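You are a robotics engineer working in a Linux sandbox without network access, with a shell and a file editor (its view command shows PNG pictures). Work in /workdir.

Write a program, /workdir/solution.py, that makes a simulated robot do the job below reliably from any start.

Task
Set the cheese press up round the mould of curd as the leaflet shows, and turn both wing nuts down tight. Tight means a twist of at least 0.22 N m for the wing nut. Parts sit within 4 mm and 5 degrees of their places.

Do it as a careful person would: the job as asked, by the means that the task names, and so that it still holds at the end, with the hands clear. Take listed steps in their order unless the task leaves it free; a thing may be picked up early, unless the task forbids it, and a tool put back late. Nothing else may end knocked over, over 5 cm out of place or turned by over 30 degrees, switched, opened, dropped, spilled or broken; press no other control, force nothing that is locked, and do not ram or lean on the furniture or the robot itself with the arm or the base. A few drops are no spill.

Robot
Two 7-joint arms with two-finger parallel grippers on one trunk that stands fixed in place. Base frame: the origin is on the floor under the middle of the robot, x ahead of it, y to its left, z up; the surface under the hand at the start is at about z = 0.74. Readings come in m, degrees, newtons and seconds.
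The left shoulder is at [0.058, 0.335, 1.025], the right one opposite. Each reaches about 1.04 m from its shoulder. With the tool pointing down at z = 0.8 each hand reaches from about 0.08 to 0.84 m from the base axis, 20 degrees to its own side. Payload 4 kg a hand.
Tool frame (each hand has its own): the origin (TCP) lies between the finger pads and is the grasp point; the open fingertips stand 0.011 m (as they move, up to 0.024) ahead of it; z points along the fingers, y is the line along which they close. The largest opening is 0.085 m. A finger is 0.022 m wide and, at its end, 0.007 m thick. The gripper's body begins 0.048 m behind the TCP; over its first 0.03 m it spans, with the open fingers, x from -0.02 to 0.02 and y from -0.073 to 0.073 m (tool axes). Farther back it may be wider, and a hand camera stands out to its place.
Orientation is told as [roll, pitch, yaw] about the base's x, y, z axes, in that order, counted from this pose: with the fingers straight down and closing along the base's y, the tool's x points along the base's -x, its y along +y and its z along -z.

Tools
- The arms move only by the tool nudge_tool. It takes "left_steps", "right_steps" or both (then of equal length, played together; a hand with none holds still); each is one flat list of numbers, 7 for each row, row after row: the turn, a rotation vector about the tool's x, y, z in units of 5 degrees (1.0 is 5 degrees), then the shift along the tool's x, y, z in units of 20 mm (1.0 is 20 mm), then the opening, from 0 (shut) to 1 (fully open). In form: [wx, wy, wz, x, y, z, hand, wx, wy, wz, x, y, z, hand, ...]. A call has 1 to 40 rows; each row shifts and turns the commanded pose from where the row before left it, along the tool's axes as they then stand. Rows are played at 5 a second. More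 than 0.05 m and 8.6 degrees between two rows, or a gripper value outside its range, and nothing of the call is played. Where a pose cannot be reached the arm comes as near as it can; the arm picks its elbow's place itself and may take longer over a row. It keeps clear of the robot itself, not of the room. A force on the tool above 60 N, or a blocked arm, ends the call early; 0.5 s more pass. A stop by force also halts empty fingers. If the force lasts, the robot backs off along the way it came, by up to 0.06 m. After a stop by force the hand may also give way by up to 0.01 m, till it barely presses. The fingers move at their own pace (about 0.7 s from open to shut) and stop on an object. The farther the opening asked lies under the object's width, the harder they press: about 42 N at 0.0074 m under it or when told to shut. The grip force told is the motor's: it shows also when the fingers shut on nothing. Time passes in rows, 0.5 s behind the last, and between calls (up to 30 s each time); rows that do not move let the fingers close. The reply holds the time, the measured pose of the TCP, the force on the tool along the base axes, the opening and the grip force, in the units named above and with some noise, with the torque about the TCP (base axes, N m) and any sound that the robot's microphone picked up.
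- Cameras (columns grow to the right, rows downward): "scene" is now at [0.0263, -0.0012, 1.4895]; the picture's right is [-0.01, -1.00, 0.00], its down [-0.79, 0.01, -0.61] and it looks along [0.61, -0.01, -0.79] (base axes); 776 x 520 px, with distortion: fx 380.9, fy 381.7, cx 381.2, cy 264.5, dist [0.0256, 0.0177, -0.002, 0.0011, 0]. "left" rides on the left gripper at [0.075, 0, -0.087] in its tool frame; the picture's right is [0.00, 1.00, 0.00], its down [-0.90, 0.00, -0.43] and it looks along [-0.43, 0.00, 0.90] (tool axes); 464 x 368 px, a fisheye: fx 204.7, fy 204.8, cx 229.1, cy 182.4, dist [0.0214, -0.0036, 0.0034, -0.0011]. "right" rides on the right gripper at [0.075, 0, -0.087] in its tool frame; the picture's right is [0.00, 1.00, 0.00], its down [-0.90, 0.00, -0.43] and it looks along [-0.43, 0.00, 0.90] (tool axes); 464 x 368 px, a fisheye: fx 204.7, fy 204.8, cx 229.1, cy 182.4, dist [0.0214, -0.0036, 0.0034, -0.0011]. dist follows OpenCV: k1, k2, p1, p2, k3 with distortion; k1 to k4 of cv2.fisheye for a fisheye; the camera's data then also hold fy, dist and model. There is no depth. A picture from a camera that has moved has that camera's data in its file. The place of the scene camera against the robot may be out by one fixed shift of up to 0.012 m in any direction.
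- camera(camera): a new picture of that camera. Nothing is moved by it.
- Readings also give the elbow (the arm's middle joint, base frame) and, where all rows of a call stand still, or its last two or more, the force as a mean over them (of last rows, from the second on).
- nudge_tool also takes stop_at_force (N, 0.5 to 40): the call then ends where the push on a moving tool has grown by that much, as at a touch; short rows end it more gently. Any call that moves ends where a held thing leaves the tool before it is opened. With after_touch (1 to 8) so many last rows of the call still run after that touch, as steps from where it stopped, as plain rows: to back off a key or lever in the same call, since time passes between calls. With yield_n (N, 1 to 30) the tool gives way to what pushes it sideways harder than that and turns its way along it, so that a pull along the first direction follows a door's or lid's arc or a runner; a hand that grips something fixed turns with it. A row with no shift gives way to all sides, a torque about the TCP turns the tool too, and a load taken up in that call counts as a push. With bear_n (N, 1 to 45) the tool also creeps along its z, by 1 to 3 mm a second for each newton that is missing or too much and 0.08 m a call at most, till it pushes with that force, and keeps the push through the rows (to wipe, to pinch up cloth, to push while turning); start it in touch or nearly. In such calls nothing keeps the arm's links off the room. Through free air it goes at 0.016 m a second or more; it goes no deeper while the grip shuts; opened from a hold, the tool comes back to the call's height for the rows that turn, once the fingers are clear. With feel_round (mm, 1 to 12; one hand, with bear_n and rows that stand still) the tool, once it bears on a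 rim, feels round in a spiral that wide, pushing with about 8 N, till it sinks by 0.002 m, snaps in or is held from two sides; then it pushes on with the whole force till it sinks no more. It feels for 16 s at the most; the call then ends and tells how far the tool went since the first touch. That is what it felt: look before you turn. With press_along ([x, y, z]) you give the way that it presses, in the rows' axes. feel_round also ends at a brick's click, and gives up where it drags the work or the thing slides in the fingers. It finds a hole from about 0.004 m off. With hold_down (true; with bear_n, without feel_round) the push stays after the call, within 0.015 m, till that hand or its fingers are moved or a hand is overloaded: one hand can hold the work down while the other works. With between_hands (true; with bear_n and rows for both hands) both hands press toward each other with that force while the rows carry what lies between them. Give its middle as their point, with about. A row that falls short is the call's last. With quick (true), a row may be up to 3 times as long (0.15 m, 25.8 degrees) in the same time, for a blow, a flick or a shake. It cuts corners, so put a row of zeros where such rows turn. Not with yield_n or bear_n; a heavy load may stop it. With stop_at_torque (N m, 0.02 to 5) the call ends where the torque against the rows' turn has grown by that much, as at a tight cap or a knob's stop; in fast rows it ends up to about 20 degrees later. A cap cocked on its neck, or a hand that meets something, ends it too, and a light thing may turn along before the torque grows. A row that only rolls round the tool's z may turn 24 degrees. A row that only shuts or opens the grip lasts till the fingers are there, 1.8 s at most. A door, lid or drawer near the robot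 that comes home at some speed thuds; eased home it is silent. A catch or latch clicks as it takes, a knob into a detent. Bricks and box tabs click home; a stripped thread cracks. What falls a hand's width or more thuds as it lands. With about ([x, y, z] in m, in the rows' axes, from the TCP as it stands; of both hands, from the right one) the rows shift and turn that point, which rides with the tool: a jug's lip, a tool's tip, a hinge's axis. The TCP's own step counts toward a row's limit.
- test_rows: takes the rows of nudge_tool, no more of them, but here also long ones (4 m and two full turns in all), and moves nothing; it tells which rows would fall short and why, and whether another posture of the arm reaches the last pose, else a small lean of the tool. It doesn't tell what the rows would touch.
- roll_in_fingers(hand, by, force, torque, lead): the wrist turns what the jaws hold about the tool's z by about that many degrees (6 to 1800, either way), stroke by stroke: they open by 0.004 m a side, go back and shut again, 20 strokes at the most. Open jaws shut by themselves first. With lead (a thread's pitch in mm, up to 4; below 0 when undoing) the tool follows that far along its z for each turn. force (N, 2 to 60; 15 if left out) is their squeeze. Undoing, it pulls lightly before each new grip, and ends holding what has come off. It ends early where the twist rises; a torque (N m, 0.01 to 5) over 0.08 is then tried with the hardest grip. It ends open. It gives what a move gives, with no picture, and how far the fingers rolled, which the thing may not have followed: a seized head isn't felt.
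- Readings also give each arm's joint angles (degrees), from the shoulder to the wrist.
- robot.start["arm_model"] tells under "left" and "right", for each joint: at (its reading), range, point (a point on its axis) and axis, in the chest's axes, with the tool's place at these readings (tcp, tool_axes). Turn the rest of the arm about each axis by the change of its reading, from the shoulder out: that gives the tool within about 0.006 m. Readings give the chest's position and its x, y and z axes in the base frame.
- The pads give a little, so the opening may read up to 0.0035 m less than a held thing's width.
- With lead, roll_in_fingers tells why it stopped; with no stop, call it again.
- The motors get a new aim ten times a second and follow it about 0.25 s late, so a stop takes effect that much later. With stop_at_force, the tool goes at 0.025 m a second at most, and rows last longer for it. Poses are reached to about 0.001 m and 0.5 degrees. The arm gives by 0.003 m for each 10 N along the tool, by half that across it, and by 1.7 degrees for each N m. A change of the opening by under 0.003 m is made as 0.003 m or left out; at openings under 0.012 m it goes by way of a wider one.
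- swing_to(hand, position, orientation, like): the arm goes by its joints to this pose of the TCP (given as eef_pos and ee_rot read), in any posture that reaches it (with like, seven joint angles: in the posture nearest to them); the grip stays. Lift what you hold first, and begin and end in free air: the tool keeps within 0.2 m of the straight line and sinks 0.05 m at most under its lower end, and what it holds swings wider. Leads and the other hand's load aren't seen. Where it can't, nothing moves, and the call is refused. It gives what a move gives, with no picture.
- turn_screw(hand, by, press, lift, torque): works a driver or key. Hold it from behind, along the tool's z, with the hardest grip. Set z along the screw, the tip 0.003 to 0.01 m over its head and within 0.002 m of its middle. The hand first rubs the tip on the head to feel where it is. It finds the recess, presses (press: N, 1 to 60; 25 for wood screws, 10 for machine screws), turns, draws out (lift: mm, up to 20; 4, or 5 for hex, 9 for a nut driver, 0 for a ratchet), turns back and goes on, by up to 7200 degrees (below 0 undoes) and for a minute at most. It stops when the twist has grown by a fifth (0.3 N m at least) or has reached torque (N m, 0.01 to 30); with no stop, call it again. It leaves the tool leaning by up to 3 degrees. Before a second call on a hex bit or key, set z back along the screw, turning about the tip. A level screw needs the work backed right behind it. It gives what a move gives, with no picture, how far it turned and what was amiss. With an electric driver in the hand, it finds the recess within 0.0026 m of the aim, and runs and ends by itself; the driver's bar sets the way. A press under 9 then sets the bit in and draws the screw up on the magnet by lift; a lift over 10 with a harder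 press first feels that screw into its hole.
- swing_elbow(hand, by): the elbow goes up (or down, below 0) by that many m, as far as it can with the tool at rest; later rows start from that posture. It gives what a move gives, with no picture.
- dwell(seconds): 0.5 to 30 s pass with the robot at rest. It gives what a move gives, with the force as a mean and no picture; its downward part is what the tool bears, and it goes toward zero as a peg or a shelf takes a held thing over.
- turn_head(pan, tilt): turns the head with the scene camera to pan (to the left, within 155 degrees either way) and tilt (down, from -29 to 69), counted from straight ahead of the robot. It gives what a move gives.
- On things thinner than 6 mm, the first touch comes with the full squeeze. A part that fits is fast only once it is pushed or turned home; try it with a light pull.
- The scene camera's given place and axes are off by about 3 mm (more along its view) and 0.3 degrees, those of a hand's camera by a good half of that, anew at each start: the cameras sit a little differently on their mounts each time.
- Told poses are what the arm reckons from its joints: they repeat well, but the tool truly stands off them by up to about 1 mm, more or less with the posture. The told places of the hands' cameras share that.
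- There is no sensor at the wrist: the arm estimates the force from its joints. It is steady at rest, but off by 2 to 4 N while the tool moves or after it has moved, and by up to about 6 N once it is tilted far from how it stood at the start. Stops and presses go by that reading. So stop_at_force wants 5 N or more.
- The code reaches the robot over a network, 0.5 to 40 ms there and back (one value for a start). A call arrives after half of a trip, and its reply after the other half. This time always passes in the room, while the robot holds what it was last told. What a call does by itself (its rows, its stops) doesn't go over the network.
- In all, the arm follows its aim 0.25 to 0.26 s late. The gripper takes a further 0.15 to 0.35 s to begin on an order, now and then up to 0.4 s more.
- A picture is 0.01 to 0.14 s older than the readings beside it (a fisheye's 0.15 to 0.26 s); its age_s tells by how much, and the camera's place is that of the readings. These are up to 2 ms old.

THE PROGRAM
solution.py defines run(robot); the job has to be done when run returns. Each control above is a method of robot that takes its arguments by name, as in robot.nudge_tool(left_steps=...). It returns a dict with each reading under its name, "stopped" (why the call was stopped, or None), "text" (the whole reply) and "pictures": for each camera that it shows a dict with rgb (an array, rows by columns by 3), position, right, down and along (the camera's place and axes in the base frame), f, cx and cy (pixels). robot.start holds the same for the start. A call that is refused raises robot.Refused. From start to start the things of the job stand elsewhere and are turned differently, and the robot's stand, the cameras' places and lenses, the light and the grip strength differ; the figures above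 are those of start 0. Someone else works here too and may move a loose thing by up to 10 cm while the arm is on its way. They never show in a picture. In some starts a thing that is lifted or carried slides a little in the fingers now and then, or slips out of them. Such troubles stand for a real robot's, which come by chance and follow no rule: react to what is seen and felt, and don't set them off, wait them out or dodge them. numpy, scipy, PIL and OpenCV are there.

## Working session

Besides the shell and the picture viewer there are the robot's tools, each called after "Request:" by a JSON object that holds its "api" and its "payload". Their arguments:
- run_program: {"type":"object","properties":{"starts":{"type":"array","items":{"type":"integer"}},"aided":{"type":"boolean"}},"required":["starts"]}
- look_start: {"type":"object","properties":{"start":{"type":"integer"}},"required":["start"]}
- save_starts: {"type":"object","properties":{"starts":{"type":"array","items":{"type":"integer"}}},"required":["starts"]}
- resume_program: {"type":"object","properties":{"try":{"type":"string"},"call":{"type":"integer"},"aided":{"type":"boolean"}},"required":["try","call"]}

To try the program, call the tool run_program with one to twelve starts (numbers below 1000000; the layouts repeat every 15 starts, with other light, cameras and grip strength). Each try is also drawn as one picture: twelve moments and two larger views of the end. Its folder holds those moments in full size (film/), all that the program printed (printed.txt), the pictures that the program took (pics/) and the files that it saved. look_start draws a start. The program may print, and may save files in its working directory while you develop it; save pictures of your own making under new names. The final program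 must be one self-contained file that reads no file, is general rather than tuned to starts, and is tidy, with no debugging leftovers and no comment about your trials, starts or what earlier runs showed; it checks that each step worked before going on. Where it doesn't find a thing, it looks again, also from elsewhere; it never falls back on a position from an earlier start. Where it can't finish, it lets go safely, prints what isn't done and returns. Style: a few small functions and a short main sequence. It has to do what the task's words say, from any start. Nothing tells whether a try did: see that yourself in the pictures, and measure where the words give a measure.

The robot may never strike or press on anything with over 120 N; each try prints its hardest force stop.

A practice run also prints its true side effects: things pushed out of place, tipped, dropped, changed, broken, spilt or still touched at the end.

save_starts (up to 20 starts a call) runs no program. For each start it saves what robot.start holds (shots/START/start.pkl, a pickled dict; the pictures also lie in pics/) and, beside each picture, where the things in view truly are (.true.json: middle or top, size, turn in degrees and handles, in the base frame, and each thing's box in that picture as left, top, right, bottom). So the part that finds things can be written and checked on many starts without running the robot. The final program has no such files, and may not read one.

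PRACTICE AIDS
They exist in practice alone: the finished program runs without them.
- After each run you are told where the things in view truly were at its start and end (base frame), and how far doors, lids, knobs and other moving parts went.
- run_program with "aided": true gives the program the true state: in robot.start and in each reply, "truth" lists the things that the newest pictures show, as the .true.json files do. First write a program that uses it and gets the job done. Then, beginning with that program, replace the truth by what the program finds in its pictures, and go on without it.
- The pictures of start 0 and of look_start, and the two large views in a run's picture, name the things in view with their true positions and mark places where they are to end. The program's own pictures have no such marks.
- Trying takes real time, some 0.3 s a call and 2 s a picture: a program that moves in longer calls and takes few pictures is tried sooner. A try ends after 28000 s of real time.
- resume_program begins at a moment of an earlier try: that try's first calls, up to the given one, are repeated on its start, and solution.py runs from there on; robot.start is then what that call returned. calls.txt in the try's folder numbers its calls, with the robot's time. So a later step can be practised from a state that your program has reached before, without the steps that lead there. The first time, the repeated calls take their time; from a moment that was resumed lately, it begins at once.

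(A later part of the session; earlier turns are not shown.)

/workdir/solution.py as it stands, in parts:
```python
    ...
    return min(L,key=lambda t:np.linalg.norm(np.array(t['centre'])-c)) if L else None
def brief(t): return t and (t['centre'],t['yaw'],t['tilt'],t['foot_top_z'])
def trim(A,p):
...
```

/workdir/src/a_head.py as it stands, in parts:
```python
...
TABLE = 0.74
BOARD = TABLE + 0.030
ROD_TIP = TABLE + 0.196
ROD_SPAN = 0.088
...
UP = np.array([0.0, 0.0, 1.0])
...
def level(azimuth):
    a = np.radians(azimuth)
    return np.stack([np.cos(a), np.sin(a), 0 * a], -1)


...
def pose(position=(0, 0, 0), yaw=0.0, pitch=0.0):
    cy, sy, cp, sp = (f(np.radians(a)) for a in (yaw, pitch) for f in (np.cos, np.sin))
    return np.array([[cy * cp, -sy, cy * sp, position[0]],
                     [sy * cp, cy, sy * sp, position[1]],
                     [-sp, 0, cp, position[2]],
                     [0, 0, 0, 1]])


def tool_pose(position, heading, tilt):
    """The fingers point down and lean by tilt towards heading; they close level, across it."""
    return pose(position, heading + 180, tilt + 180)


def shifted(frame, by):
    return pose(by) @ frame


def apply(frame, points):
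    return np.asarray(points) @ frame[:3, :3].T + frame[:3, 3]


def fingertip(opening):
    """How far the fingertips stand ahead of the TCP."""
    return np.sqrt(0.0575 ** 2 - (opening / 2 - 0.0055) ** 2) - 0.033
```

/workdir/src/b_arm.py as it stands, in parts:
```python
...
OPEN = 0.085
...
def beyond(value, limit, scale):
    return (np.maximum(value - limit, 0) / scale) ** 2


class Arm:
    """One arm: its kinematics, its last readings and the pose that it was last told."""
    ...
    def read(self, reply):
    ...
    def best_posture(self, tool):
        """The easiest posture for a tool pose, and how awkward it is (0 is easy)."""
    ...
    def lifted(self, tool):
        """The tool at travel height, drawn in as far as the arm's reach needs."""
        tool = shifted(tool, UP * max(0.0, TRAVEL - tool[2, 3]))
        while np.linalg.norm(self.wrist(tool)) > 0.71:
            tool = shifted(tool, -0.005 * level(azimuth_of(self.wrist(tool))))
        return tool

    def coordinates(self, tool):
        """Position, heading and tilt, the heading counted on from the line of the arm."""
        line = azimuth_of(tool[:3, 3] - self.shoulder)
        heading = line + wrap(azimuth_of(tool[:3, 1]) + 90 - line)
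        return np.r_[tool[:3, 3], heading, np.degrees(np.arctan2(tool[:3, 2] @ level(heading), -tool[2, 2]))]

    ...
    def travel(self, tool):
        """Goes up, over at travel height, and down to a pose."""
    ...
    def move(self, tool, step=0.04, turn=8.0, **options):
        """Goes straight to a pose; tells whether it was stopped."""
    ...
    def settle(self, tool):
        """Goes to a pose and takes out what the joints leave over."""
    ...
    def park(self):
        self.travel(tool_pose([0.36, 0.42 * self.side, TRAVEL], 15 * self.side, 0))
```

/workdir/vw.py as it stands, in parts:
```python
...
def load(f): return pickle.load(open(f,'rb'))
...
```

```bash
cd /workdir/src
cat > c_parts.py <<'E'


# ---------------------------------------------------------------- parts and plans

@dataclass(eq=False)
class Kind:
    """A sort of part. Its frame lies in the middle of its foot, x along its length."""
    name: str
    radius: float
    height: float
    seat: float
    width: float
    bite: float
    grips: tuple = ((0, 0),)
    tilts: tuple = (25, 12, 37, 48)
    length: float = 0.0
    symmetry: int = 15
    gap: float = 0.020


@dataclass(eq=False)
class Part:
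    kind: Kind
    frame: np.ndarray

    @property
    def place(self):
        return self.frame[:3, 3]


DISH = Kind('whey dish', 0.0645, 0.020, 0.0300, 0.003, 0.009, ((0, 0.063), (0, -0.063)), (15, 28, 40), gap=0.012)
MOULD = Kind('cheese mould', 0.0485, 0.060, 0.0330, 0.003, 0.042, ((0, 0.047), (0, -0.047)), (15, 28, 40), gap=0.016)
DISC = Kind('yellow pressing disc', 0.044, 0.031, 0.0680, 0.019, 0.013)
BLOCK = Kind('red pusher block', 0.021, 0.036, 0.0760, 0.042, 0.012)
WOOD_BAR = Kind('wooden pressing bar', 0.017, 0.018, 0.1120, 0.034, 0.003, ((0, 0), (0.02, 0)), (20, 10, 30), 0.108, 180)
SPRING = Kind('spring', 0.0095, 0.032, 0.1300, 0.019, 0.012)
METAL_BAR = Kind('metal top bar', 0.014, 0.010, 0.1620, 0.028, 0.0012, ((0, 0),), (20, 10, 30, 42), 0.108, 180)
COLLAR = Kind('brass collar', 0.0105, 0.009, 0.1720, 0.021, 0.0012)
NUT = Kind('wing nut', 0.0083, 0.022, 0.1900, 0.0166, 0.002, ((0, 0),), (20, 10, 30), 0.021, 180)
LYING_NUT = Kind('lying wing nut', 0.021, 0.017, 0.0, 0.042, 0.0015, ((0.004, 0),), (-30, -38, 0, 25, 40), 0.0, 360)

FINGER = np.array([[0.006, 0.004, -0.005, 0.005], [-0.006, 0.004, -0.005, 0.005],
                   [0.0, 0.009, -0.025, 0.012], [0.0, 0.018, -0.050, 0.015]])
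BODY = np.array([[0, 0.05, -0.068, 0.022], [0, -0.05, -0.068, 0.022], [0, 0, -0.07, 0.024], [0, 0, -0.11, 0.042],
                 [0, 0, -0.16, 0.047], [0, 0, -0.21, 0.047], [0, 0, -0.26, 0.047], [0, 0, -0.31, 0.05],
                 [0.075, 0, -0.10, 0.026], [0.05, 0.025, -0.165, 0.03], [0.05, -0.025, -0.165, 0.03]])


def hold_at(point, heading, tilt, width):
    """The tool over a point, with the fingers' lowest corner at the point's height."""
    tool, lean = tool_pose([0, 0, 0], heading, tilt), np.sin(np.radians(tilt))
    end = apply(tool, [-0.014 * lean, 0, fingertip(width)])
    return shifted(tool, point + UP * (0.011 - 0.014 * abs(lean)) * abs(lean) - end)


def holds(kind):
    """The ways to hold a part, as tool poses in its frame; the favoured ones come first."""
    leans = [(0, tilt) for tilt in kind.tilts]
    if kind is LYING_NUT:
        leans = [(180, 60), (180, 52)] + leans + [(180, tilt) for tilt in (0, 25, 40)]
    return [(hold_at(np.array([*grip, kind.bite]), heading, tilt, kind.width), 0.4 * rank + 20 * abs(grip[0]))
            for rank, (heading, tilt) in enumerate(leans) for grip in kind.grips]


def spins(frame, step):
    return [frame @ pose(yaw=yaw) for yaw in range(0, 360, step)]


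def posts(part):
    """A part as upright cylinders: rows of x, y, radius, top."""
    kind = part.kind
    end = max(kind.length - kind.radius, 0)
    return [[*apply(part.frame, [x, 0, 0])[:2], kind.radius, part.place[2] + kind.height]
            for x in np.linspace(-end, end, 1 + 2 * int(end / 0.012))]


def crowding(tool, opening, obstacles):
    """How near the hand comes to the obstacles and the table (0 is well clear)."""
    finger = FINGER + [0, opening / 2, fingertip(opening), 0]
    balls = np.vstack([BODY, finger, finger * [1, -1, 1, 1]])
    centres = apply(tool, balls[:, :3])
    aside = np.linalg.norm(centres[:, None, :2] - obstacles[:, :2], axis=-1) - obstacles[:, 2]
    clear = np.hypot(np.maximum(aside, 0), np.maximum(centres[:, 2:] - obstacles[:, 3], 0)).min(1)
    clear[:len(BODY)] = np.minimum(clear, centres[:, 2] - TABLE)[:len(BODY)]
    return beyond(0.014, clear - balls[:, 3], 0.004).sum()


@dataclass
class Plan:
    cost: float
    arm: Arm
    hold: np.ndarray
    source: np.ndarray
    goal: np.ndarray


def plan_move(arms, part, goals, obstacles):
    """Chooses the arm, the hold and the turn of the part at both ends."""
    kind = part.kind

    def easiest(arm, hold, frames, opening, rise):
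        def cost(frame):
            tool = frame @ hold
            others = obstacles[np.linalg.norm(obstacles[:, :2] - frame[:2, 3], axis=1) > 0.006]
            high = shifted(tool, UP * max(0.03, rise - frame[2, 3]))
            return crowding(tool, opening, others) + max(arm.best_posture(t)[1] for t in (tool, high))
        return min(((cost(frame), frame) for frame in frames), key=lambda c: c[0])

    plans = []
    for arm in arms:
        for hold, liking in holds(kind):
            take, source = easiest(arm, hold, spins(part.frame, kind.symmetry), kind.width + kind.gap, TABLE)
            if take < 200:
                rise = ROD_TIP + 0.015 if goals[0][2, 3] > TABLE + 0.1 else TABLE
                put, goal = easiest(arm, hold, goals, kind.width + 0.008, rise)
                plans.append(Plan(liking + take + put, arm, hold, source, goal))
    return min(plans, key=lambda plan: plan.cost, default=None)
E
cat > x_aided.py <<'E'

import pickle
np.set_printoptions(precision=4, suppress=True, linewidth=170)
KINDS=[DISH,MOULD,DISC,BLOCK,WOOD_BAR,SPRING,METAL_BAR,COLLAR,NUT]
N=[0]
def shot(arm,tag,cam=None,**kw):
    r=arm.robot.camera(camera=cam or arm.name); N[0]+=1
    pickle.dump(dict(pic=r['pictures'][cam or arm.name],tag=tag,tool=arm.pose,w=arm.width,side=arm.name,truth=r.get('truth'),**kw),open(f'v{N[0]:03d}_{tag}.pkl','wb'))
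    return r['truth']
def say(a,tag):
    print(tag,a.name,'t',a.reply['time_s'],'p',a.pose[:3,3],'err',np.round((a.pose-a.aim)[:3,3]*1000,1),'F',a.force,'M',a.moment,'w',a.width,'j',np.round(a.joints),(a.reply['stopped'] or '')[:60])
def to_part(t):
    k=[k for k in KINDS if k.name==t['name']]
    if not k: return None
    k=k[0]; c=t['centre']
    if k is NUT and t['tilt']>60: return Part(LYING_NUT,pose([c[0],c[1],t['foot_top_z'][0]],t['yaw']-90))
    return Part(k,pose([c[0],c[1],c[2]-k.height/2],t['yaw']))
def near(truth,name,c):
    return min([t for t in truth if t['name']==name.replace('lying ','')],key=lambda t:np.linalg.norm(np.array(t['centre'])-c))
def brief(t): return (t['name'],t['centre'],t['yaw'],t['tilt'],t['foot_top_z'])
def base_of(truth):
    t=near(truth,'cheese press base',0); return pose([*t['centre'][:2],TABLE],t['yaw']+180)
def press_posts(base):
    o=[[*apply(base,[x,y,0])[:2],0.04,BOARD] for x in (-.08,-.04,0,.04,.08) for y in (-.045,.045)]
    return o+[[*apply(base,[x,0,0])[:2],0.005,ROD_TIP] for x in (-ROD_SPAN,ROD_SPAN)]
class World: pass
def obstacles(W,part):
    return np.array(press_posts(W.base)+[p for q in W.parts if q is not part for p in posts(q)]+W.fixed)
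def take(W,part,goals):
    for k in range(3):
        plan=plan_move(W.arms,part,goals,obstacles(W,part)); a=plan.arm; kind=part.kind
        tool=plan.source@plan.hold
        print('plan',kind.name,round(plan.cost,1),a.coordinates(tool),a.coordinates(plan.goal@plan.hold))
        for b in W.arms:
            if b is not a and b.aim[0,3]>0.4: b.park()
        a.opening=min(OPEN,kind.width+kind.gap+0.02)
        a.travel(shifted(tool@pose([0,0,-0.04]),UP*0.04)); say(a,'hover')
        T=shot(a,'pick_'+kind.name.split()[-1]); new=to_part(near(T,kind.name,part.place))
        d=new.place-part.place; part.frame=new.frame
        if np.linalg.norm(d)<0.01: break
    tool=shifted(tool,d*[1,1,0])
    a.opening=kind.width+kind.gap
    a.move(shifted(tool,UP*0.035)); a.move(tool,step=0.008); say(a,'at')
    a.grip(0); say(a,'shut')
    a.move(shifted(tool,UP*0.04),step=0.015); say(a,'lift')
    print('   ',brief(near(a.reply['truth'],kind.name,part.place)))
    return plan
def put(W,part,plan):
    a=plan.arm; kind=part.kind; tool=plan.goal@plan.hold
    co=a.coordinates(tool); top=shifted(tool,UP*(ROD_TIP+0.012-plan.goal[2,3]))
    off=-0.035*level(co[3]) if not kind.length else -0.04*level(0)
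    a.travel(shifted(top,off)); say(a,'look')
    T=shot(a,'put_'+kind.name.split()[-1],hold=plan.hold)
    t=near(T,kind.name,a.pose[:3,3]); print('   ',brief(t),'expected',(a.pose@np.linalg.inv(plan.hold))[:3,3])
    b=base_of(T); goal=b@np.linalg.inv(W.base)@plan.goal; W.base=b
    d=(goal[:3,3]-t['centre'])*[1,1,0]
    tool=shifted(tool,(a.pose[:3,3]+d-tool[:3,3])*[1,1,0])
    entry=ROD_TIP-goal[2,3] if goal[2,3]>TABLE+0.1 else {DISC:0.025,BLOCK:0.023}.get(kind,0.01)
    if entry<0.1 and goal[2,3]<TABLE+0.1: a.move(shifted(a.aim,d))
    a.settle(shifted(tool,UP*(entry+0.004))); say(a,'over')
    T=shot(a,'over_'+kind.name.split()[-1],hold=plan.hold); print('   ',brief(near(T,kind.name,a.pose[:3,3])))
    a.move(shifted(a.aim,-UP*(entry+0.004+0.006)),step=0.002,stop_at_force=6); say(a,'down')
    print('    depth vs plan',round((a.pose[2,3]-tool[2,3])*1000,1),brief(near(a.reply['truth'],kind.name,a.pose[:3,3])))
    a.grip(kind.width+0.010)
    a.move(shifted(a.aim,UP*0.03),step=0.015); a.opening=0.07 if kind.width>0.01 else a.opening
    a.move(shifted(a.aim,UP*0.05-0.02*level(co[3])))
    T=shot(a,'set_'+kind.name.split()[-1]); t=near(T,kind.name,goal[:3,3]); print('   SET',brief(t),brief(near(T,'cheese press base',0)))
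    part.frame=to_part(t).frame
    W.parts.remove(part)
def stand(W,part):
    goals=[pose([part.place[0],part.place[1],TABLE+0.011],yaw,-90)@pose([0,0,-0.0085]) for yaw in range(0,360,15)]
    plan=take(W,part,goals); a=plan.arm; tool=plan.goal@plan.hold
    a.travel(shifted(tool,UP*0.03)); shot(a,'held_lying',hold=plan.hold)
    a.move(shifted(tool,UP*0.004)); a.move(shifted(tool,-UP*0.001),step=0.002,stop_at_force=6); say(a,'stood')
    a.grip(0.06); a.move(shifted(a.aim,UP*0.05)); t=near(shot(a,'stood'),'wing nut',part.place); print('   ',brief(t))
    new=to_part(t); part.kind,part.frame=new.kind,new.frame
def run(robot):
    W=World(); W.arms=[Arm(robot,'left'),Arm(robot,'right')]
    for a in W.arms: a.opening=OPEN; a.park(); say(a,'park')
    T=shot(W.arms[0],'scene','scene'); W.base=base_of(T)
    W.parts=[p for p in map(to_part,T) if p]
    lf=near(T,'leaflet',0); print(lf); L=pose(lf['centre'],lf['yaw'])
    W.fixed=[[*apply(L,[x,0,0])[:2],0.04,1.0] for x in np.linspace(-.2,.2,11)]
    for a in W.arms:
        for h,t in ((0,25),(-80*a.side,25),(80*a.side,25)):
            c=W.base[:3,3]*[1,1,0]+UP*1.03-0.035*level(h); tool=tool_pose(c,h,t)
            a.travel(a.lifted(tool)); say(a,'cal'); shot(a,'cal')
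        a.park()
    for kind in KINDS:
        ps=sorted([p for p in W.parts if p.kind is kind or (kind is NUT and p.kind is LYING_NUT)],key=lambda p:-p.place[1])
        for p,x in zip(ps,(ROD_SPAN,-ROD_SPAN) if len(ps)==2 else (0,)):
            if p.kind is LYING_NUT: stand(W,p)
            goals=spins(W.base@pose([x,0,kind.seat]),180 if kind.length>0.1 else 15)
            put(W,p,take(W,p,goals))
    for a in W.arms: a.park()
    shot(a,'scene','scene')
E
cd /workdir; cat src/a_head.py src/b_arm.py src/c_parts.py src/x_aided.py > solution.py
cat > tplan.py <<'E'
import pickle,json,glob,sys,time
exec(open('solution.py').read())
for s in range(15):
    T={}
    for f in glob.glob(f'shots/{s}/pics/*.true.json'):
        d=json.load(open(f)); L=d if isinstance(d,list) else d.get('things',d)
        for t in L: T[(t['name'],tuple(t['centre']))]=t
    T=list(T.values())
    if s==5: T.append(dict(name='cheese press base',centre=[.71,-.05,0],yaw=-90))
    class R: start=pickle.load(open(f'shots/{s}/start.pkl','rb'))
    W=World(); W.arms=[Arm(R,'left'),Arm(R,'right')]; W.base=base_of(T); W.parts=[p for p in map(to_part,T) if p]; W.fixed=[]
    out=[]; t0=time.time()
    for kind in KINDS:
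        ps=sorted([p for p in W.parts if p.kind is kind or (kind is NUT and p.kind is LYING_NUT)],key=lambda p:-p.place[1])
        for p,x in zip(ps,(ROD_SPAN,-ROD_SPAN) if len(ps)==2 else (0,)):
            goals=spins(W.base@pose([x,0,kind.seat]),180 if kind.length>0.1 else 15)
            if p.kind is LYING_NUT: goals=[pose([p.place[0],p.place[1],TABLE+0.011],yaw,-90)@pose([0,0,-0.0085]) for yaw in range(0,360,15)]
            pl=plan_move(W.arms,p,goals,obstacles(W,p))
            if pl is None: out.append(kind.name[-4:]+' NONE')
            else:
                c=pl.arm.coordinates(pl.source@pl.hold); d=pl.arm.coordinates(pl.goal@pl.hold)
                out.append(f"{kind.name[-4:]} {pl.arm.name[0]}{pl.cost:.0f} {c[3]:.0f}/{c[4]:.0f}>{d[3]:.0f}")
            W.parts.remove(p)
    print(s,round(time.time()-t0),' | '.join(out))
E
python3 tplan.py; grep -h -A12 '"leaflet"' shots/6/pics/*.true.json | head -40
```

```text
0 2 dish l2 -92/28>-105 | ould r0 -40/15>90 | disc r0 21/25>-0 | lock r0 -31/25>-0 |  bar r0 91/20>90 | ring l0 60/25>-105 | ring r0 -72/25>90 |  bar r1 88/20>90 | llar l0 61/25>-105 | llar l0 -11/25>-105 |  nut l4 145/-38>-75 |  nut r4 -47/-30>-105
1 2 dish l2 -81/28>-105 | ould r0 -98/15>90 | disc r0 -12/25>-0 | lock r0 -22/25>-0 |  bar r0 101/20>90 | ring l0 66/25>-105 | ring r0 -23/25>90 |  bar r1 31/20>90 | llar l0 63/25>-105 | llar r0 -64/25>90 |  nut l4 65/-30>60 |  nut r3 -151/-30>-105
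2 2 dish r2 -26/28>105 | ould r0 -3/15>90 | disc l0 49/25>-0 | lock l0 -3/25>-0 |  bar r0 96/20>90 | ring l0 55/25>-120 | ring r0 -67/25>90 |  bar l0 -90/20>-90 | llar r0 36/25>90 | llar l0 -80/25>-90 |  nut l0 57/60>-150 |  nut r2 -94/52>60
3 2 dish l2 -85/28>-105 | ould r0 -76/15>90 | disc r0 79/25>-0 | lock r0 -19/25>-0 |  bar r0 77/20>90 | ring r0 4/25>90 | ring r0 118/25>90 |  bar l0 -101/20>-90 | llar l0 56/25>-105 | llar l0 -86/25>-105 |  nut l38 6/-30>105 |  nut l7354 -49/25>-45
4 2 dish r2 -14/28>105 | ould r0 29/15>90 | disc r0 52/25>-0 | lock r0 8/25>-0 |  bar r0 99/20>90 | ring l0 64/25>-120 | ring l0 -28/25>-90 |  bar r0 -81/20>90 | llar r0 -32/25>90 | llar r0 64/25>90 |  nut l4 88/-38>-75 |  nut r2 165/-38>-75
5 2 dish l2 -52/28>45 | ould r0 16/15>90 | disc l0 -81/25>-0 | lock r0 -67/25>-0 |  bar r1 87/30>90 | ring l0 -69/25>-75 | ring r0 44/25>90 |  bar r1 -72/30>90 | llar l0 -71/25>-75 | llar r0 -78/25>90 |  nut l36 20/52>135 |  nut r61 -11/-30>-90
6 2 dish l2 -89/28>-120 | ould l0 -47/15>-105 | disc r0 -25/25>-0 | lock r0 -63/25>-0 |  bar r0 116/20>90 | ring r0 8/25>90 | ring r0 61/25>90 |  bar l0 -68/10>-90 | llar r0 -33/25>90 | llar l0 -62/25>-120 |  nut l4 124/-38>90 |  nut r4 20/-38>-120
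7 2 dish l2 -100/28>-105 | ould r0 -17/15>90 | disc r0 -5/12>90 | lock l0 -122/25>-0 |  bar r1 80/20>90 | ring l0 4/25>-120 | ring r0 46/25>90 |  bar r0 11/20>90 | llar r0 66/25>90 | llar r0 63/25>90 |  nut l2 -129/-38>75 |  nut l1 -17/52>-210
8 2 dish l2 -91/28>-105 | ould r0 -2/15>90 | disc l0 -100/25>-0 | lock l0 -97/25>-0 |  bar r0 91/20>90 | ring r0 -5/25>90 | ring l0 -98/25>-90 |  bar l0 -90/20>-90 | llar l0 53/25>-120 | llar r0 -70/25>90 |  nut l4 18/-38>75 |  nut r1 -48/52>120
9 2 dish l2 -37/28>45 | ould r0 27/28>15 | disc l0 74/25>-0 | lock r0 105/25>-0 |  bar l1 -73/10>-90 | ring l0 62/25>-105 | ring r0 67/25>90 |  bar l0 -86/20>-90 | llar l0 -66/25>-105 | llar l0 -27/25>-90 |  nut l16 -149/-30>105 |  nut l3 -9/52>120
10 2 dish l2 58/28>45 | ould r0 -92/15>90 | disc l0 -86/25>-0 | lock r0 -68/25>-0 |  bar l0 -72/20>-90 | ring l0 -46/25>-120 | ring r0 -59/25>90 |  bar l0 -107/20>-90 | llar r0 -1/25>90 | llar r0 -75/25>90 |  nut l4 33/-38>75 |  nut r3 100/52>-120
11 2 dish l2 -80/28>-120 | ould r0 -76/15>90 | disc r0 -28/25>-0 | lock l0 17/25>-0 |  bar r0 94/20>90 | ring r0 102/25>90 | ring r0 -26/25>90 |  bar l0 -95/20>-90 | llar l0 72/25>-105 | llar r0 -92/12>90 |  nut l5 131/-30>90 |  nut r4 -72/-38>-60
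12 2 dish l2 -46/28>45 | ould r0 10/15>90 | disc l0 -69/25>-0 | lock l0 -117/25>-0 |  bar l3 93/30>-90 | ring l0 47/25>-90 | ring l0 -116/25>-60 |  bar l1 -84/30>-90 | llar l0 45/25>-90 | llar r0 63/25>-30 |  nut l3 -35/-30>90 |  nut r4 -13/-38>-90
13 2 dish r2 117/28>105 | ould r0 -59/15>90 | disc r0 1/12>90 | lock r0 -14/25>-0 |  bar r0 108/20>90 | ring l0 -66/25>-120 | ring r0 -91/25>90 |  bar l0 -99/20>-90 | llar l0 -59/25>-120 | llar r0 -69/25>90 |  nut r1 -5/52>180 |  nut r2 -98/52>45
14 2 dish l2 -74/28>45 | ould r0 -45/15>90 | disc r0 51/25>-0 | lock r0 1/25>-0 |  bar r0 94/20>90 | ring r0 91/25>-0 | ring r0 -77/25>90 |  bar l0 -34/20>-90 | llar l0 73/25>-105 | llar l0 23/25>-75 |  nut l7 -172/-30>60 |  nut r4 -103/-38>-60
{"time_s": 0.0, "things": [{"name": "whey dish", "centre": [0.645, 0.166, 0.75], "size": [0.129, 0.129, 0.02], "yaw": -179.0, "tilt": 0, "foot_top_z": [0.74, 0.76], "box": [161, 179, 223, 235]}, {"name": "cheese mould", "centre": [0.492, -0.27, 0.77], "size": [0.097, 0.097, 0.06], "yaw": -47.0, "tilt": 0, "foot_top_z": [0.74, 0.8], "box": [5, 127, 46, 175]}, {"name": "yellow pressing disc", "centre": [0.399, 0.238, 0.755], "size": [0.088, 0.088, 0.031], "yaw": -40.0, "tilt": 0, "foot_top_z": [0.74, 0.771], "box": [199, 58, 252, 108]}, {"name": "red pusher block", "centre": [0.781, -0.289, 0.758], "size": [0.042, 0.042, 0.036], "yaw": 132.0, "tilt": 0, "foot_top_z": [0.74, 0.776], "box": [49, 230, 68, 250]}, {"name": "wooden pressing bar", "centre": [0.348, 0.031, 0.749], "size": [0.216, 0.034, 0.018], "yaw": 116.0, "tilt": 0, "foot_top_z": [0.74, 0.758], "box": [68, 22, 170, 107]}, {"name": "metal top bar", "centre": [0.348, -0.281, 0.745], "size": [0.216, 0.028, 0.01], "yaw": -68.0, "tilt": 0, "foot_top_z": [0.74, 0.75], "box": [0, 61, 48, 123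]}, {"name": "spring", "centre": [0.549, 0.259, 0.756], "size": [0.019, 0.018, 0.032], "yaw": -52.0, "tilt": 0, "foot_top_z": [0.74, 0.772], "box": [232, 158, 243, 173]}, {"name": "brass collar", "centre": [0.484, 0.128, 0.744], "size": [0.022, 0.021, 0.009], "yaw": -63.0, "tilt": 0, "foot_top_z": [0.74, 0.749], "box": [160, 125, 173, 138]}, {"name": "spring", "centre": [0.602, -0.304, 0.756], "size": [0.019, 0.018, 0.032], "yaw": 1.0, "tilt": 0, "foot_top_z": [0.74, 0.772], "box": [28, 183, 39, 194]}, {"name": "brass collar", "centre": [0.694, -0.145, 0.744], "size": [0.022, 0.021, 0.009], "yaw": -152.0, "tilt": 0, "foot_top_z": [0.74, 0.749], "box": [79, 214, 88, 223]}, {"name": "wing nut", "centre": [0.504, 0.384, 0.748], "size": [0.042, 0.017, 0.022], "yaw": -146.0, "tilt": 90, "foot_top_z": [0.74, 0.757], "box": [296, 132, 313, 151]}, {"name": "wing nut", "centre": [0.477, -0.412, 0.748], "size": [0.042, 0.017, 0.022], "yaw": 110.0, "tilt": 90, "foot_top_z": [0.74, 0.757], "box": [1, 144, 7, 155]}, {"name": "cheese press base", "centre": [0.51, -0.05, 0.838], "size": [0.23, 0.16, 0.196], "yaw": -90.0, "tilt": 0, "foot_top_z": [0.74, 0.936], "box": [0, 104, 147, 197]}, {"name": "leaflet", "centre": [0.847, 0.279, 0.873], "size": [0.42, 0.193, 0.265], "yaw": -87.0, "tilt": 0, "foot_top_z": [0.74, 1.005], "box": [144, 233, 365, 357]}]}
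--
{"time_s": 0.0, "things": [{"name": "whey dish", "centre": [0.645, 0.166, 0.75], "size": [0.129, 0.129, 0.02], "yaw": -179.0, "tilt": 0, "foot_top_z": [0.74, 0.76], "box": [325, 189, 367, 232]}, {"name": "cheese mould", "centre": [0.492, -0.27, 0.77], "size": [0.097, 0.097, 0.06], "yaw": -47.0, "tilt": 0, "foot_top_z": [0.74, 0.8], "box": [152, 133, 202, 185]}, {"name": "yellow pressing disc", "centre": [0.399, 0.238, 0.755], "size": [0.088, 0.088, 0.031], "yaw": -40.0, "tilt": 0, "foot_top_z": [0.74, 0.771], "box": [370, 104, 402, 144]}, {"name": "red pusher block", "centre": [0.781, -0.289, 0.758], "size": [0.042, 0.042, 0.036], "yaw": 132.0, "tilt": 0, "foot_top_z": [0.74, 0.776], "box": [176, 244, 193, 263]}, {"name": "wooden pressing bar", "centre": [0.348, 0.031, 0.749], "size": [0.216, 0.034, 0.018], "yaw": 116.0, "tilt": 0, "foot_top_z": [0.74, 0.758], "box": [268, 58, 368, 127]}, {"name": "metal top bar", "centre": [0.348, -0.281, 0.745], "size": [0.216, 0.028, 0.01], "yaw": -68.0, "tilt": 0, "foot_top_z": [0.74, 0.75], "box": [125, 62, 222, 119]}, {"name": "spring", "centre": [0.549, 0.259, 0.756], "size": [0.019, 0.018, 0.032], "yaw": -52.0, "tilt": 0, "foot_top_z": [0.74, 0.772], "box": [377, 175, 388, 186]}, {"name": "brass collar", "centre": [0.484, 0.128, 0.744], "size": [0.022, 0.021, 0.009], "yaw": -63.0, "tilt": 0, "foot_top_z": [0.74, 0.749], "box": [343, 149, 353, 159]}, {"name": "spring", "centre": [0.602, -0.304, 0.756], "size": [0.019, 0.018, 0.032], "yaw": 1.0, "tilt": 0, "foot_top_z": [0.74, 0.772], "box": [165, 194, 176, 207]}, {"name": "brass collar", "centre": [0.694, -0.145, 0.744], "size": [0.022, 0.021, 0.009], "yaw": -152.0, "tilt": 0, "foot_top_z": [0.74, 0.749], "box": [232, 224, 239, 233]}, {"name": "wing nut", "centre": [0.504, 0.384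, 0.748], "size": [0.042, 0.017, 0.022], "yaw": -146.0, "tilt": 90, "foot_top_z": [0.74, 0.757], "box": [408, 159, 416, 171]}, {"name": "wing nut", "centre": [0.477, -0.412, 0.748], "size": [0.042, 0.017, 0.022], "yaw": 110.0, "tilt": 90, "foot_top_z": [0.74, 0.757], "box": [117, 145, 131, 158]}, {"name": "cheese press base", "centre": [0.51, -0.05, 0.838], "size": [0.23, 0.16, 0.196], "yaw": -90.0, "tilt": 0, "foot_top_z": [0.74, 0.936], "box": [228, 126, 357, 212]}, {"name": "leaflet", "centre": [0.847, 0.279, 0.873], "size": [0.42, 0.193, 0.265], "yaw": -87.0, "tilt": 0, "foot_top_z": [0.74, 1.005], "box": [285, 219, 445, 351]}]}
--
{"time_s": 0.0, "things": [{"name": "whey dish", "centre": [0.645, 0.166, 0.75], "size": [0.129, 0.129, 0.02], "yaw": -179.0, "tilt": 0, "foot_top_z": [0.74, 0.76], "box": [316, 183, 365, 225]}, {"name": "cheese mould", "centre": [0.492, -0.27, 0.77], "size": [0.097, 0.097, 0.06], "yaw": -47.0, "tilt": 0, "foot_top_z": [0.74, 0.8], "box": [495, 235, 546, 285]}, {"name": "yellow pressing disc", "centre": [0.399, 0.238, 0.755], "size": [0.088, 0.088, 0.031], "yaw": -40.0, "tilt": 0, "foot_top_z": [0.74, 0.771], "box": [274, 268, 314, 303]}, {"name": "red pusher block", "centre": [0.781, -0.289, 0.758], "size": [0.042, 0.042, 0.036], "yaw": 132.0, "tilt": 0, "foot_top_z": [0.74, 0.776], "box": [503, 164, 523, 184]}, {"name": "wooden pressing bar", "centre": [0.348, 0.031, 0.749], "size": [0.216, 0.034, 0.018], "yaw": 116.0, "tilt": 0, "foot_top_z": [0.74, 0.758], "box": [333, 287, 432, 337]}, {"name": "metal top bar", "centre": [0.348, -0.281, 0.745], "size": [0.216, 0.028, 0.01], "yaw": -68.0, "tilt": 0, "foot_top_z": [0.74, 0.75], "box": [479, 303, 579, 345]}, {"name": "spring", "centre": [0.549, 0.259, 0.756], "size": [0.019, 0.018, 0.032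], "yaw": -52.0, "tilt": 0, "foot_top_z": [0.74, 0.772], "box": [293, 223, 302, 235]}, {"name": "brass collar", "centre": [0.484, 0.128, 0.744], "size": [0.022, 0.021, 0.009], "yaw": -63.0, "tilt": 0, "foot_top_z": [0.74, 0.749], "box": [343, 252, 352, 262]}, {"name": "spring", "centre": [0.602, -0.304, 0.756], "size": [0.019, 0.018, 0.032], "yaw": 1.0, "tilt": 0, "foot_top_z": [0.74, 0.772], "box": [521, 220, 532, 234]}, {"name": "brass collar", "centre": [0.694, -0.145, 0.744], "size": [0.022, 0.021, 0.009], "yaw": -152.0, "tilt": 0, "foot_top_z": [0.74, 0.749], "box": [455, 194, 464, 202]}, {"name": "wing nut", "centre": [0.504, 0.384, 0.748], "size": [0.042, 0.017, 0.022], "yaw": -146.0, "tilt": 90, "foot_top_z": [0.74, 0.757], "box": [237, 236, 250, 250]}, {"name": "wing nut", "centre": [0.477, -0.412, 0.748], "size": [0.042, 0.017, 0.022], "yaw": 110.0, "tilt": 90, "foot_top_z": [0.74, 0.757], "box": [571, 268, 589, 281]}, {"name": "cheese press base", "centre": [0.51, -0.05, 0.838], "size": [0.23, 0.16, 0.196], "yaw": -90.0, "tilt": 0, "foot_top_z": [0.74, 0.936], "box": [372, 195, 479, 285]}, {"name": "leaflet", "centre": [0.847, 0.279, 0.873], "size": [0.42, 0.193, 0.265], "yaw": -87.0, "tilt": 0, "foot_top_z": [0.74, 1.005], "box": [223, 44, 385, 176]}]}
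```

```bash
cd /workdir; python3 - <<'E'
s=open('src/x_aided.py').read()
s=s.replace("W.fixed=[[*apply(L,[x,0,0])[:2],0.04,1.0] for x in np.linspace(-.2,.2,11)]","W.fixed=[[*apply(L,[x,y,0])[:2],0.02,z] for x in np.linspace(-.2,.2,15) for y,z in ((-.076,.8),(-.05,.9),(-.02,1.0))]")
open('src/x_aided.py','w').write(s)
E
cat src/a_head.py src/b_arm.py src/c_parts.py src/x_aided.py > solution.py
```

```text
(no output)
```

Request:
{"api": "run_program", "payload": {"starts": [0,1], "aided": true}}

```text
start 0: the program crashed; ended at 21 s after 11 calls; force stops 0; side effects: none; picture: runs/009_start0/film.png
truly, at the start (base frame, m): whey dish middle [0.64, 0.205, 0.75], turned 88.0 degrees; cheese mould middle [0.749, -0.221, 0.77], turned -160.0 degrees; yellow pressing disc middle [0.461, 0.346, 0.755], turned -84.0 degrees; red pusher block middle [0.783, -0.086, 0.758], turned 134.0 degrees; wooden pressing bar middle [0.432, 0.169, 0.749], turned -89.0 degrees; metal top bar middle [0.478, -0.106, 0.745], turned -92.0 degrees; spring middle [0.747, 0.24, 0.756], turned 60.0 degrees; brass collar middle [0.636, 0.324, 0.744], turned -44.0 degrees; spring middle [0.768, -0.433, 0.756], turned 33.0 degrees; brass collar middle [0.544, -0.189, 0.744], turned -26.0 degrees; wing nut middle [0.733, 0.324, 0.748], turned -125.0 degrees; wing nut middle [0.586, -0.413, 0.748], turned 43.0 degrees; cheese press base middle [0.61, 0.0, 0.838], turned -90.0 degrees
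truly, at the end (base frame, m): whey dish middle [0.64, 0.205, 0.75], turned 88.0 degrees; cheese mould middle [0.749, -0.221, 0.77], turned -160.0 degrees; yellow pressing disc middle [0.461, 0.346, 0.755], turned -84.0 degrees; red pusher block middle [0.783, -0.086, 0.758], turned 134.0 degrees; wooden pressing bar middle [0.432, 0.169, 0.749], turned -89.0 degrees; metal top bar middle [0.478, -0.106, 0.745], turned -92.0 degrees; spring middle [0.747, 0.24, 0.756], turned 60.0 degrees; brass collar middle [0.636, 0.324, 0.744], turned -44.0 degrees; spring middle [0.768, -0.433, 0.756], turned 33.0 degrees; brass collar middle [0.544, -0.189, 0.744], turned -26.0 degrees; wing nut middle [0.733, 0.324, 0.748], turned -125.0 degrees; wing nut middle [0.586, -0.413, 0.748], turned 43.0 degrees
park left t 10.7 p [0.3597 0.4201 1.0297] err [-0.3  0.1 -0.3] F [ 0.2 -1.1 -0.8] M [ 0.2  -0.05 -0.09] w 0.0851 j [ 64.   9.  92. 109.  -9.  72.  16.] 
park right t 21.4 p [ 0.3602 -0.4196  1.0297] err [ 0.2  0.4 -0.3] F [ 0.9 -0.3 -0.7] M [ 0.25  0.13 -0.1 ] w 0.0851 j [ 64.   8.  92. 109.  -9.  72.  16.] 
Traceback (most recent call last):
  File "solution.py", line 416, in run
    T=shot(W.arms[0],'scene','scene'); W.base=base_of(T)
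                                              ~~~~~~~^^^
  File "solution.py", line 358, in base_of
    t=near(truth,'cheese press base',0); return pose([*t['centre'][:2],TABLE],t['yaw']+180)
  File "solution.py", line 355, in near
    return min([t for t in truth if t['name']==name.replace('lying ','')],key=lambda t:np.linalg.norm(np.array(t['centre'])-c))
ValueError: min() iterable argument is empty

start 1: the program crashed; ended at 16 s after 7 calls; force stops 0; side effects: none; picture: runs/009_start1/film.png
truly, at the start (base frame, m): whey dish middle [0.681, 0.247, 0.75], turned -96.0 degrees; cheese mould middle [0.536, -0.422, 0.77], turned 97.0 degrees; yellow pressing disc middle [0.534, 0.212, 0.755], turned -87.0 degrees; red pusher block middle [0.475, 0.107, 0.758], turned 143.0 degrees; wooden pressing bar middle [0.417, 0.268, 0.749], turned 101.0 degrees; metal top bar middle [0.576, -0.25, 0.745], turned 31.0 degrees; spring middle [0.583, 0.342, 0.756], turned 96.0 degrees; brass collar middle [0.729, 0.368, 0.744], turned 63.0 degrees; spring middle [0.852, -0.248, 0.756], turned 172.0 degrees; brass collar middle [0.713, -0.176, 0.744], turned -139.0 degrees; wing nut middle [0.662, 0.353, 0.748], turned 155.0 degrees; wing nut middle [0.64, -0.435, 0.748], turned -61.0 degrees; cheese press base middle [0.61, 0.0, 0.838], turned -90.0 degrees
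truly, at the end (base frame, m): whey dish middle [0.681, 0.247, 0.75], turned -96.0 degrees; cheese mould middle [0.536, -0.422, 0.77], turned 97.0 degrees; yellow pressing disc middle [0.534, 0.212, 0.755], turned -87.0 degrees; red pusher block middle [0.475, 0.107, 0.758], turned 143.0 degrees; wooden pressing bar middle [0.417, 0.268, 0.749], turned 101.0 degrees; metal top bar middle [0.576, -0.25, 0.745], turned 31.0 degrees; spring middle [0.583, 0.342, 0.756], turned 96.0 degrees; brass collar middle [0.729, 0.368, 0.744], turned 63.0 degrees; spring middle [0.852, -0.248, 0.756], turned 172.0 degrees; brass collar middle [0.713, -0.176, 0.744], turned -139.0 degrees; wing nut middle [0.662, 0.353, 0.748], turned 155.0 degrees; wing nut middle [0.64, -0.435, 0.748], turned -61.0 degrees
park left t 7.6 p [0.3598 0.4198 1.0297] err [-0.2 -0.2 -0.3] F [-0.1 -1.7  1. ] M [ 0.42 -0.18  0.06] w 0.0851 j [ 64.   8.  92. 109.  -9.  72.  16.] 
park right t 16.4 p [ 0.3602 -0.4198  1.03  ] err [0.2 0.2 0. ] F [ 0.4  0.8 -1.3] M [-0.34  0.07  0.03] w 0.0851 j [ 64.   9.  92. 109.  -9.  72.  16.] 
Traceback (most recent call last):
  File "solution.py", line 416, in run
    T=shot(W.arms[0],'scene','scene'); W.base=base_of(T)
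                                              ~~~~~~~^^^
  File "solution.py", line 358, in base_of
    t=near(truth,'cheese press base',0); return pose([*t['centre'][:2],TABLE],t['yaw']+180)
  File "solution.py", line 355, in near
    return min([t for t in truth if t['name']==name.replace('lying ','')],key=lambda t:np.linalg.norm(np.array(t['centre'])-c))
ValueError: min() iterable argument is empty
```

```bash
cd /workdir; python3 - <<'E'
s=open('src/x_aided.py').read()
s=s.replace("""def base_of(truth):
    t=near(truth,'cheese press base',0); return pose([*t['centre'][:2],TABLE],t['yaw']+180)""","""LAST=[dict(name='cheese press base',centre=[.61,0,0],yaw=-90,tilt=0,foot_top_z=0)]
def base_of(truth):
    LAST.extend(t for t in truth if t['name']=='cheese press base'); t=LAST[-1]
    return pose([*t['centre'][:2],TABLE],t['yaw']+180)""")
s=s.replace("brief(near(T,'cheese press base',0))","base_of(T)[:2,3],LAST[-1]['yaw']")
s=s.replace("T=shot(W.arms[0],'scene','scene'); W.base","base_of(robot.start['truth']); T=shot(W.arms[0],'scene','scene'); W.base")
s=s.replace("lf=near(T,'leaflet',0); print(lf);","lf=([t for t in T if t['name']=='leaflet']+[dict(centre=[.9,.29,0],yaw=-90)])[0]; print(lf);")
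s=s.replace("""    return min([t for t in truth if t['name']==name.replace('lying ','')],key=lambda t:np.linalg.norm(np.array(t['centre'])-c))""","""    L=[t for t in truth if t['name']==name.replace('lying ','')]
    if not L: print('   NOT LISTED',name); return None
    return min(L,key=lambda t:np.linalg.norm(np.array(t['centre'])-c))""")
s=s.replace("def brief(t): return (","def brief(t): return t and (")
s=s.replace("""    t=near(T,kind.name,a.pose[:3,3]); print('   ',brief(t),'exp""","""    t=near(T,kind.name,a.pose[:3,3])
    if t is None or np.linalg.norm(t['centre']-a.pose[:3,3])>0.09: t=near(shot(a,'scene','scene'),kind.name,a.pose[:3,3])
    if t is None or np.linalg.norm(t['centre']-a.pose[:3,3])>0.09: t=dict(name='guess',centre=(a.pose@np.linalg.inv(plan.hold))[:3,3],yaw=0,tilt=0,foot_top_z=0)
    print('   ',brief(t),'exp""")
s=s.replace("    part.frame=to_part(t).frame\n","")
s=s.replace("new=to_part(near(T,kind.name,part.place))","t=near(T,kind.name,part.place) or near(shot(a,'scene','scene'),kind.name,part.place); new=to_part(t) if t else part")
open('src/x_aided.py','w').write(s)
E
cat src/a_head.py src/b_arm.py src/c_parts.py src/x_aided.py > solution.py
```

```text
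(no output)
```

Request:
{"api": "run_program", "payload": {"starts": [0,1], "aided": true}}

```text
start 0: the program crashed; ended at 171 s after 98 calls; force stops 0; side effects: none; picture: runs/010_start0/film.png
truly, at the start (base frame, m): whey dish middle [0.64, 0.205, 0.75], turned 88.0 degrees; cheese mould middle [0.749, -0.221, 0.77], turned -160.0 degrees; yellow pressing disc middle [0.461, 0.346, 0.755], turned -84.0 degrees; red pusher block middle [0.783, -0.086, 0.758], turned 134.0 degrees; wooden pressing bar middle [0.432, 0.169, 0.749], turned -89.0 degrees; metal top bar middle [0.478, -0.106, 0.745], turned -92.0 degrees; spring middle [0.747, 0.24, 0.756], turned 60.0 degrees; brass collar middle [0.636, 0.324, 0.744], turned -44.0 degrees; spring middle [0.768, -0.433, 0.756], turned 33.0 degrees; brass collar middle [0.544, -0.189, 0.744], turned -26.0 degrees; wing nut middle [0.733, 0.324, 0.748], turned -125.0 degrees; wing nut middle [0.586, -0.413, 0.748], turned 43.0 degrees; cheese press base middle [0.61, 0.0, 0.838], turned -90.0 degrees
truly, at the end (base frame, m): whey dish middle [0.611, 0.0, 0.78], turned 76.0 degrees; cheese mould middle [0.61, 0.0, 0.804], turned -28.0 degrees; yellow pressing disc middle [0.461, 0.346, 0.755], turned -84.0 degrees; red pusher block middle [0.783, -0.086, 0.758], turned 134.0 degrees; wooden pressing bar middle [0.432, 0.169, 0.749], turned -89.0 degrees; metal top bar middle [0.478, -0.106, 0.745], turned -92.0 degrees; spring middle [0.747, 0.24, 0.756], turned 60.0 degrees; brass collar middle [0.636, 0.324, 0.744], turned -44.0 degrees; spring middle [0.768, -0.433, 0.756], turned 33.0 degrees; brass collar middle [0.544, -0.189, 0.744], turned -26.0 degrees; wing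 nut middle [0.733, 0.324, 0.748], turned -125.0 degrees; wing nut middle [0.586, -0.413, 0.748], turned 43.0 degrees; cheese press base middle [0.61, 0.0, 0.838], turned -90.0 degrees
  41.  11.  65. -60.] 
shut right t 143.2 p [ 0.7779 -0.1834  0.8087] err [ 0.8 -0.2  0.3] F [-0.6  0.  -1.6] M [ 0.07 -0.28  0.  ] w 0.0048 j [ 18.  66.   3.  41.  11.  65. -60.] 
lift right t 145.1 p [ 0.7766 -0.1835  0.848 ] err [-0.5 -0.3 -0.4] F [ 0.4 -1.5 -4.9] M [ 0.36 -0.16  0.01] w 0.0048 j [ 18.  63.   3.  39.  11.  70. -59.] 
    ('cheese mould', [0.751, -0.221, 0.81], -158.0, 1, [0.779, 0.841])
look right t 155.2 p [ 0.5629 -0.0377  1.0162] err [-0.1  0.1 -0.2] F [-1.8 -0.3 -1.2] M [-0.06 -0.11 -0.29] w 0.0048 j [ 22.  34.  -1.  66. -14.  74.  70.] 
    ('cheese mould', [0.61, -0.033, 0.979], -28.0, 1, [0.947, 1.01]) expected [ 0.6099 -0.035   0.9478]
over right t 159.6 p [ 0.5638 -0.0046  0.8564] err [0.1 0.4 0.6] F [-1.7 -1.4 -3.2] M [ 0.05 -0.21 -0.16] w 0.0048 j [ 24.  45.  -3.  78. -15.  52.  72.] 
    ('cheese mould', [0.61, 0.0, 0.819], -28.0, 1, [0.788, 0.85])
down right t 162.3 p [ 0.5635 -0.0051  0.8425] err [0. 0. 0.] F [-1.2 -0.8 -3.1] M [ 0.16 -0.11 -0.12] w 0.0048 j [ 24.  46.  -3.  79. -15.  50.  73.] stopped in row 11 (right hand): the force on the tool change
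    depth vs plan 1.1 ('cheese mould', [0.61, 0.0, 0.805], -28.0, 1, [0.774, 0.836])
   SET ('cheese mould', [0.61, 0.0, 0.804], -28.0, 0, [0.774, 0.834]) [0.61 0.  ] -90.0
plan yellow pressing disc 0.0 [ 0.4564  0.3442  0.7792 21.     25.    ] [ 0.6051  0.      0.8477 -0.     25.    ]
Traceback (most recent call last):
  File "solution.py", line 436, in run
    put(W,p,take(W,p,goals))
            ~~~~^^^^^^^^^^^
  File "solution.py", line 377, in take
    a.travel(shifted(tool@pose([0,0,-0.04]),UP*0.04)); say(a,'hover')
    ~~~~~~~~^^^^^^^^^^^^^^^^^^^^^^^^^^^^^^^^^^^^^^^^^
  File "solution.py", line 188, in travel
    self.swing(tool_pose(place[:3], *place[3:]), joints)
    ~~~~~~~~~~^^^^^^^^^^^^^^^^^^^^^^^^^^^^^^^^^^^^^^^^^^
  File "solution.py", line 175, in swing
    reply = self.robot.swing_to(hand=self.name, position=tool[:3, 3].tolist(), orientation=turn.tolist(),
Refused: it found no way there; nothing moved

start 1: the program ran to its end; ended at 622 s after 390 calls; force stops 0; side effects: none; picture: runs/010_start1/film.png
truly, at the start (base frame, m): whey dish middle [0.681, 0.247, 0.75], turned -96.0 degrees; cheese mould middle [0.536, -0.422, 0.77], turned 97.0 degrees; yellow pressing disc middle [0.534, 0.212, 0.755], turned -87.0 degrees; red pusher block middle [0.475, 0.107, 0.758], turned 143.0 degrees; wooden pressing bar middle [0.417, 0.268, 0.749], turned 101.0 degrees; metal top bar middle [0.576, -0.25, 0.745], turned 31.0 degrees; spring middle [0.583, 0.342, 0.756], turned 96.0 degrees; brass collar middle [0.729, 0.368, 0.744], turned 63.0 degrees; spring middle [0.852, -0.248, 0.756], turned 172.0 degrees; brass collar middle [0.713, -0.176, 0.744], turned -139.0 degrees; wing nut middle [0.662, 0.353, 0.748], turned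 155.0 degrees; wing nut middle [0.64, -0.435, 0.748], turned -61.0 degrees; cheese press base middle [0.61, 0.0, 0.838], turned -90.0 degrees
truly, at the end (base frame, m): whey dish middle [0.611, 0.001, 0.78], turned -117.0 degrees; cheese mould middle [0.61, 0.0, 0.804], turned -72.0 degrees; yellow pressing disc middle [0.611, 0.001, 0.823], turned -75.0 degrees; red pusher block middle [0.612, 0.001, 0.836], turned 165.0 degrees; wooden pressing bar middle [0.611, 0.001, 0.863], turned 90.0 degrees; metal top bar middle [0.61, 0.001, 0.909], turned 90.0 degrees; spring middle [0.61, 0.088, 0.888], turned -74.0 degrees; brass collar middle [0.61, 0.089, 0.918], turned -105.0 degrees; spring middle [0.61, -0.088, 0.888], turned -76.0 degrees; brass collar middle [0.61, -0.087, 0.918], turned 17.0 degrees; wing nut middle [0.61, 0.088, 0.941], turned 60.0 degrees; wing nut middle [0.61, -0.088, 0.941], turned 89.0 degrees
6] M [-0.53  0.38  0.04] w 0.0821 j [-31.  39.  -9. 102. -44.  28. -89.] 
at right t 563.9 p [ 0.6323 -0.4394  0.7657] err [ 0.3  0.  -0.7] F [-0.3 -1.  -0.3] M [-0.35 -0.07 -0.03] w 0.0619 j [-32.  50. -14. 101. -48.  18. -82.] 
shut right t 565.7 p [ 0.6323 -0.4395  0.766 ] err [ 0.3 -0.1 -0.4] F [-0.2 -1.1 -0.3] M [-0.36 -0.06 -0.01] w 0.0419 j [-32.  50. -14. 101. -48.  18. -82.] 
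lift right t 566.8 p [ 0.6316 -0.4391  0.806 ] err [-0.4  0.3 -0.4] F [-0.3 -0.5  0.1] M [-0.33 -0.02 -0.07] w 0.0419 j [-29.  44. -10. 100. -46.  24. -87.] 
    ('wing nut', [0.64, -0.435, 0.789], -61.0, 90, [0.78, 0.797])
stood right t 579.0 p [ 0.6448 -0.4175  0.76  ] err [0.2 0.2 0.9] F [ 1.1 -0.8  2.1] M [-0.08  0.02 -0.09] w 0.0419 j [  24.   83.   31.   44.   20.   87. -123.] 
    ('wing nut', [0.64, -0.435, 0.751], -14.0, 0, [0.74, 0.762])
plan wing nut 0.4 [  0.6382  -0.4346   0.768  -14.      10.    ] [ 0.61   -0.0898  0.958  90.     10.    ]
hover right t 592.6 p [ 0.6318 -0.4329  0.8474] err [ 0.3 -0.   0. ] F [ 0.4 -2.   1.2] M [-0.08  0.04  0.02] w 0.0563 j [-10.  41.   0.  86.   1.  43.  -4.] 
at right t 595.5 p [ 0.6386 -0.4348  0.7674] err [ 0.4 -0.2 -0.6] F [ 0.6 -0.4  0.9] M [-0.19  0.11  0.05] w 0.0364 j [-10.  49.   0.  87.   0.  34.  -4.] 
shut right t 596.6 p [ 0.6386 -0.4349  0.7674] err [ 0.4 -0.3 -0.6] F [ 0.6 -0.5  0.8] M [-0.19  0.11  0.07] w 0.0167 j [-10.  49.   0.  87.   0.  34.  -4.] 
lift right t 597.7 p [ 0.6385 -0.4348  0.8077] err [ 0.3 -0.2 -0.3] F [0.4 0.6 1.5] M [-0.29 -0.14 -0.02] w 0.0167 j [-10.  45.   0.  86.   0.  39.  -4.] 
    ('wing nut', [0.64, -0.436, 0.791], -14.0, 0, [0.78, 0.802])
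look right t 605.6 p [ 0.5698 -0.0896  0.9758] err [-0.2  0.2 -0.2] F [-0.3  0.8  0.7] M [-0.49 -0.18 -0.13] w 0.0167 j [ 20.  35.   0.  71. -10.  71.  73.] 
    ('wing nut', [0.57, -0.089, 0.959], 90.0, 1, [0.948, 0.97]) expected [ 0.5697 -0.0877  0.9478]
over right t 608.2 p [ 0.6099 -0.0884  0.9683] err [ 0.  -0.1  0.6] F [ 0.  -0.8  0.7] M [-0.09  0.01 -0.01] w 0.0167 j [ 19.  41.   0.  62. -10.  74.  74.] 
    ('wing nut', [0.61, -0.087, 0.952], 90.0, 0, [0.941, 0.963])
down right t 610.6 p [ 0.6099 -0.0888  0.9568] err [0. 0. 0.] F [-0.3 -0.5  1. ] M [-0.39 -0.02  0.02] w 0.0167 j [ 19.  41.   0.  64. -10.  72.  74.] stopped in row 9 (right hand): the force on the tool changed
    depth vs plan -1.2 ('wing nut', [0.61, -0.088, 0.941], 89.0, 0, [0.93, 0.952])
   SET ('wing nut', [0.61, -0.088, 0.941], 89.0, 0, [0.93, 0.952]) [0.61 0.  ] -90.0
```

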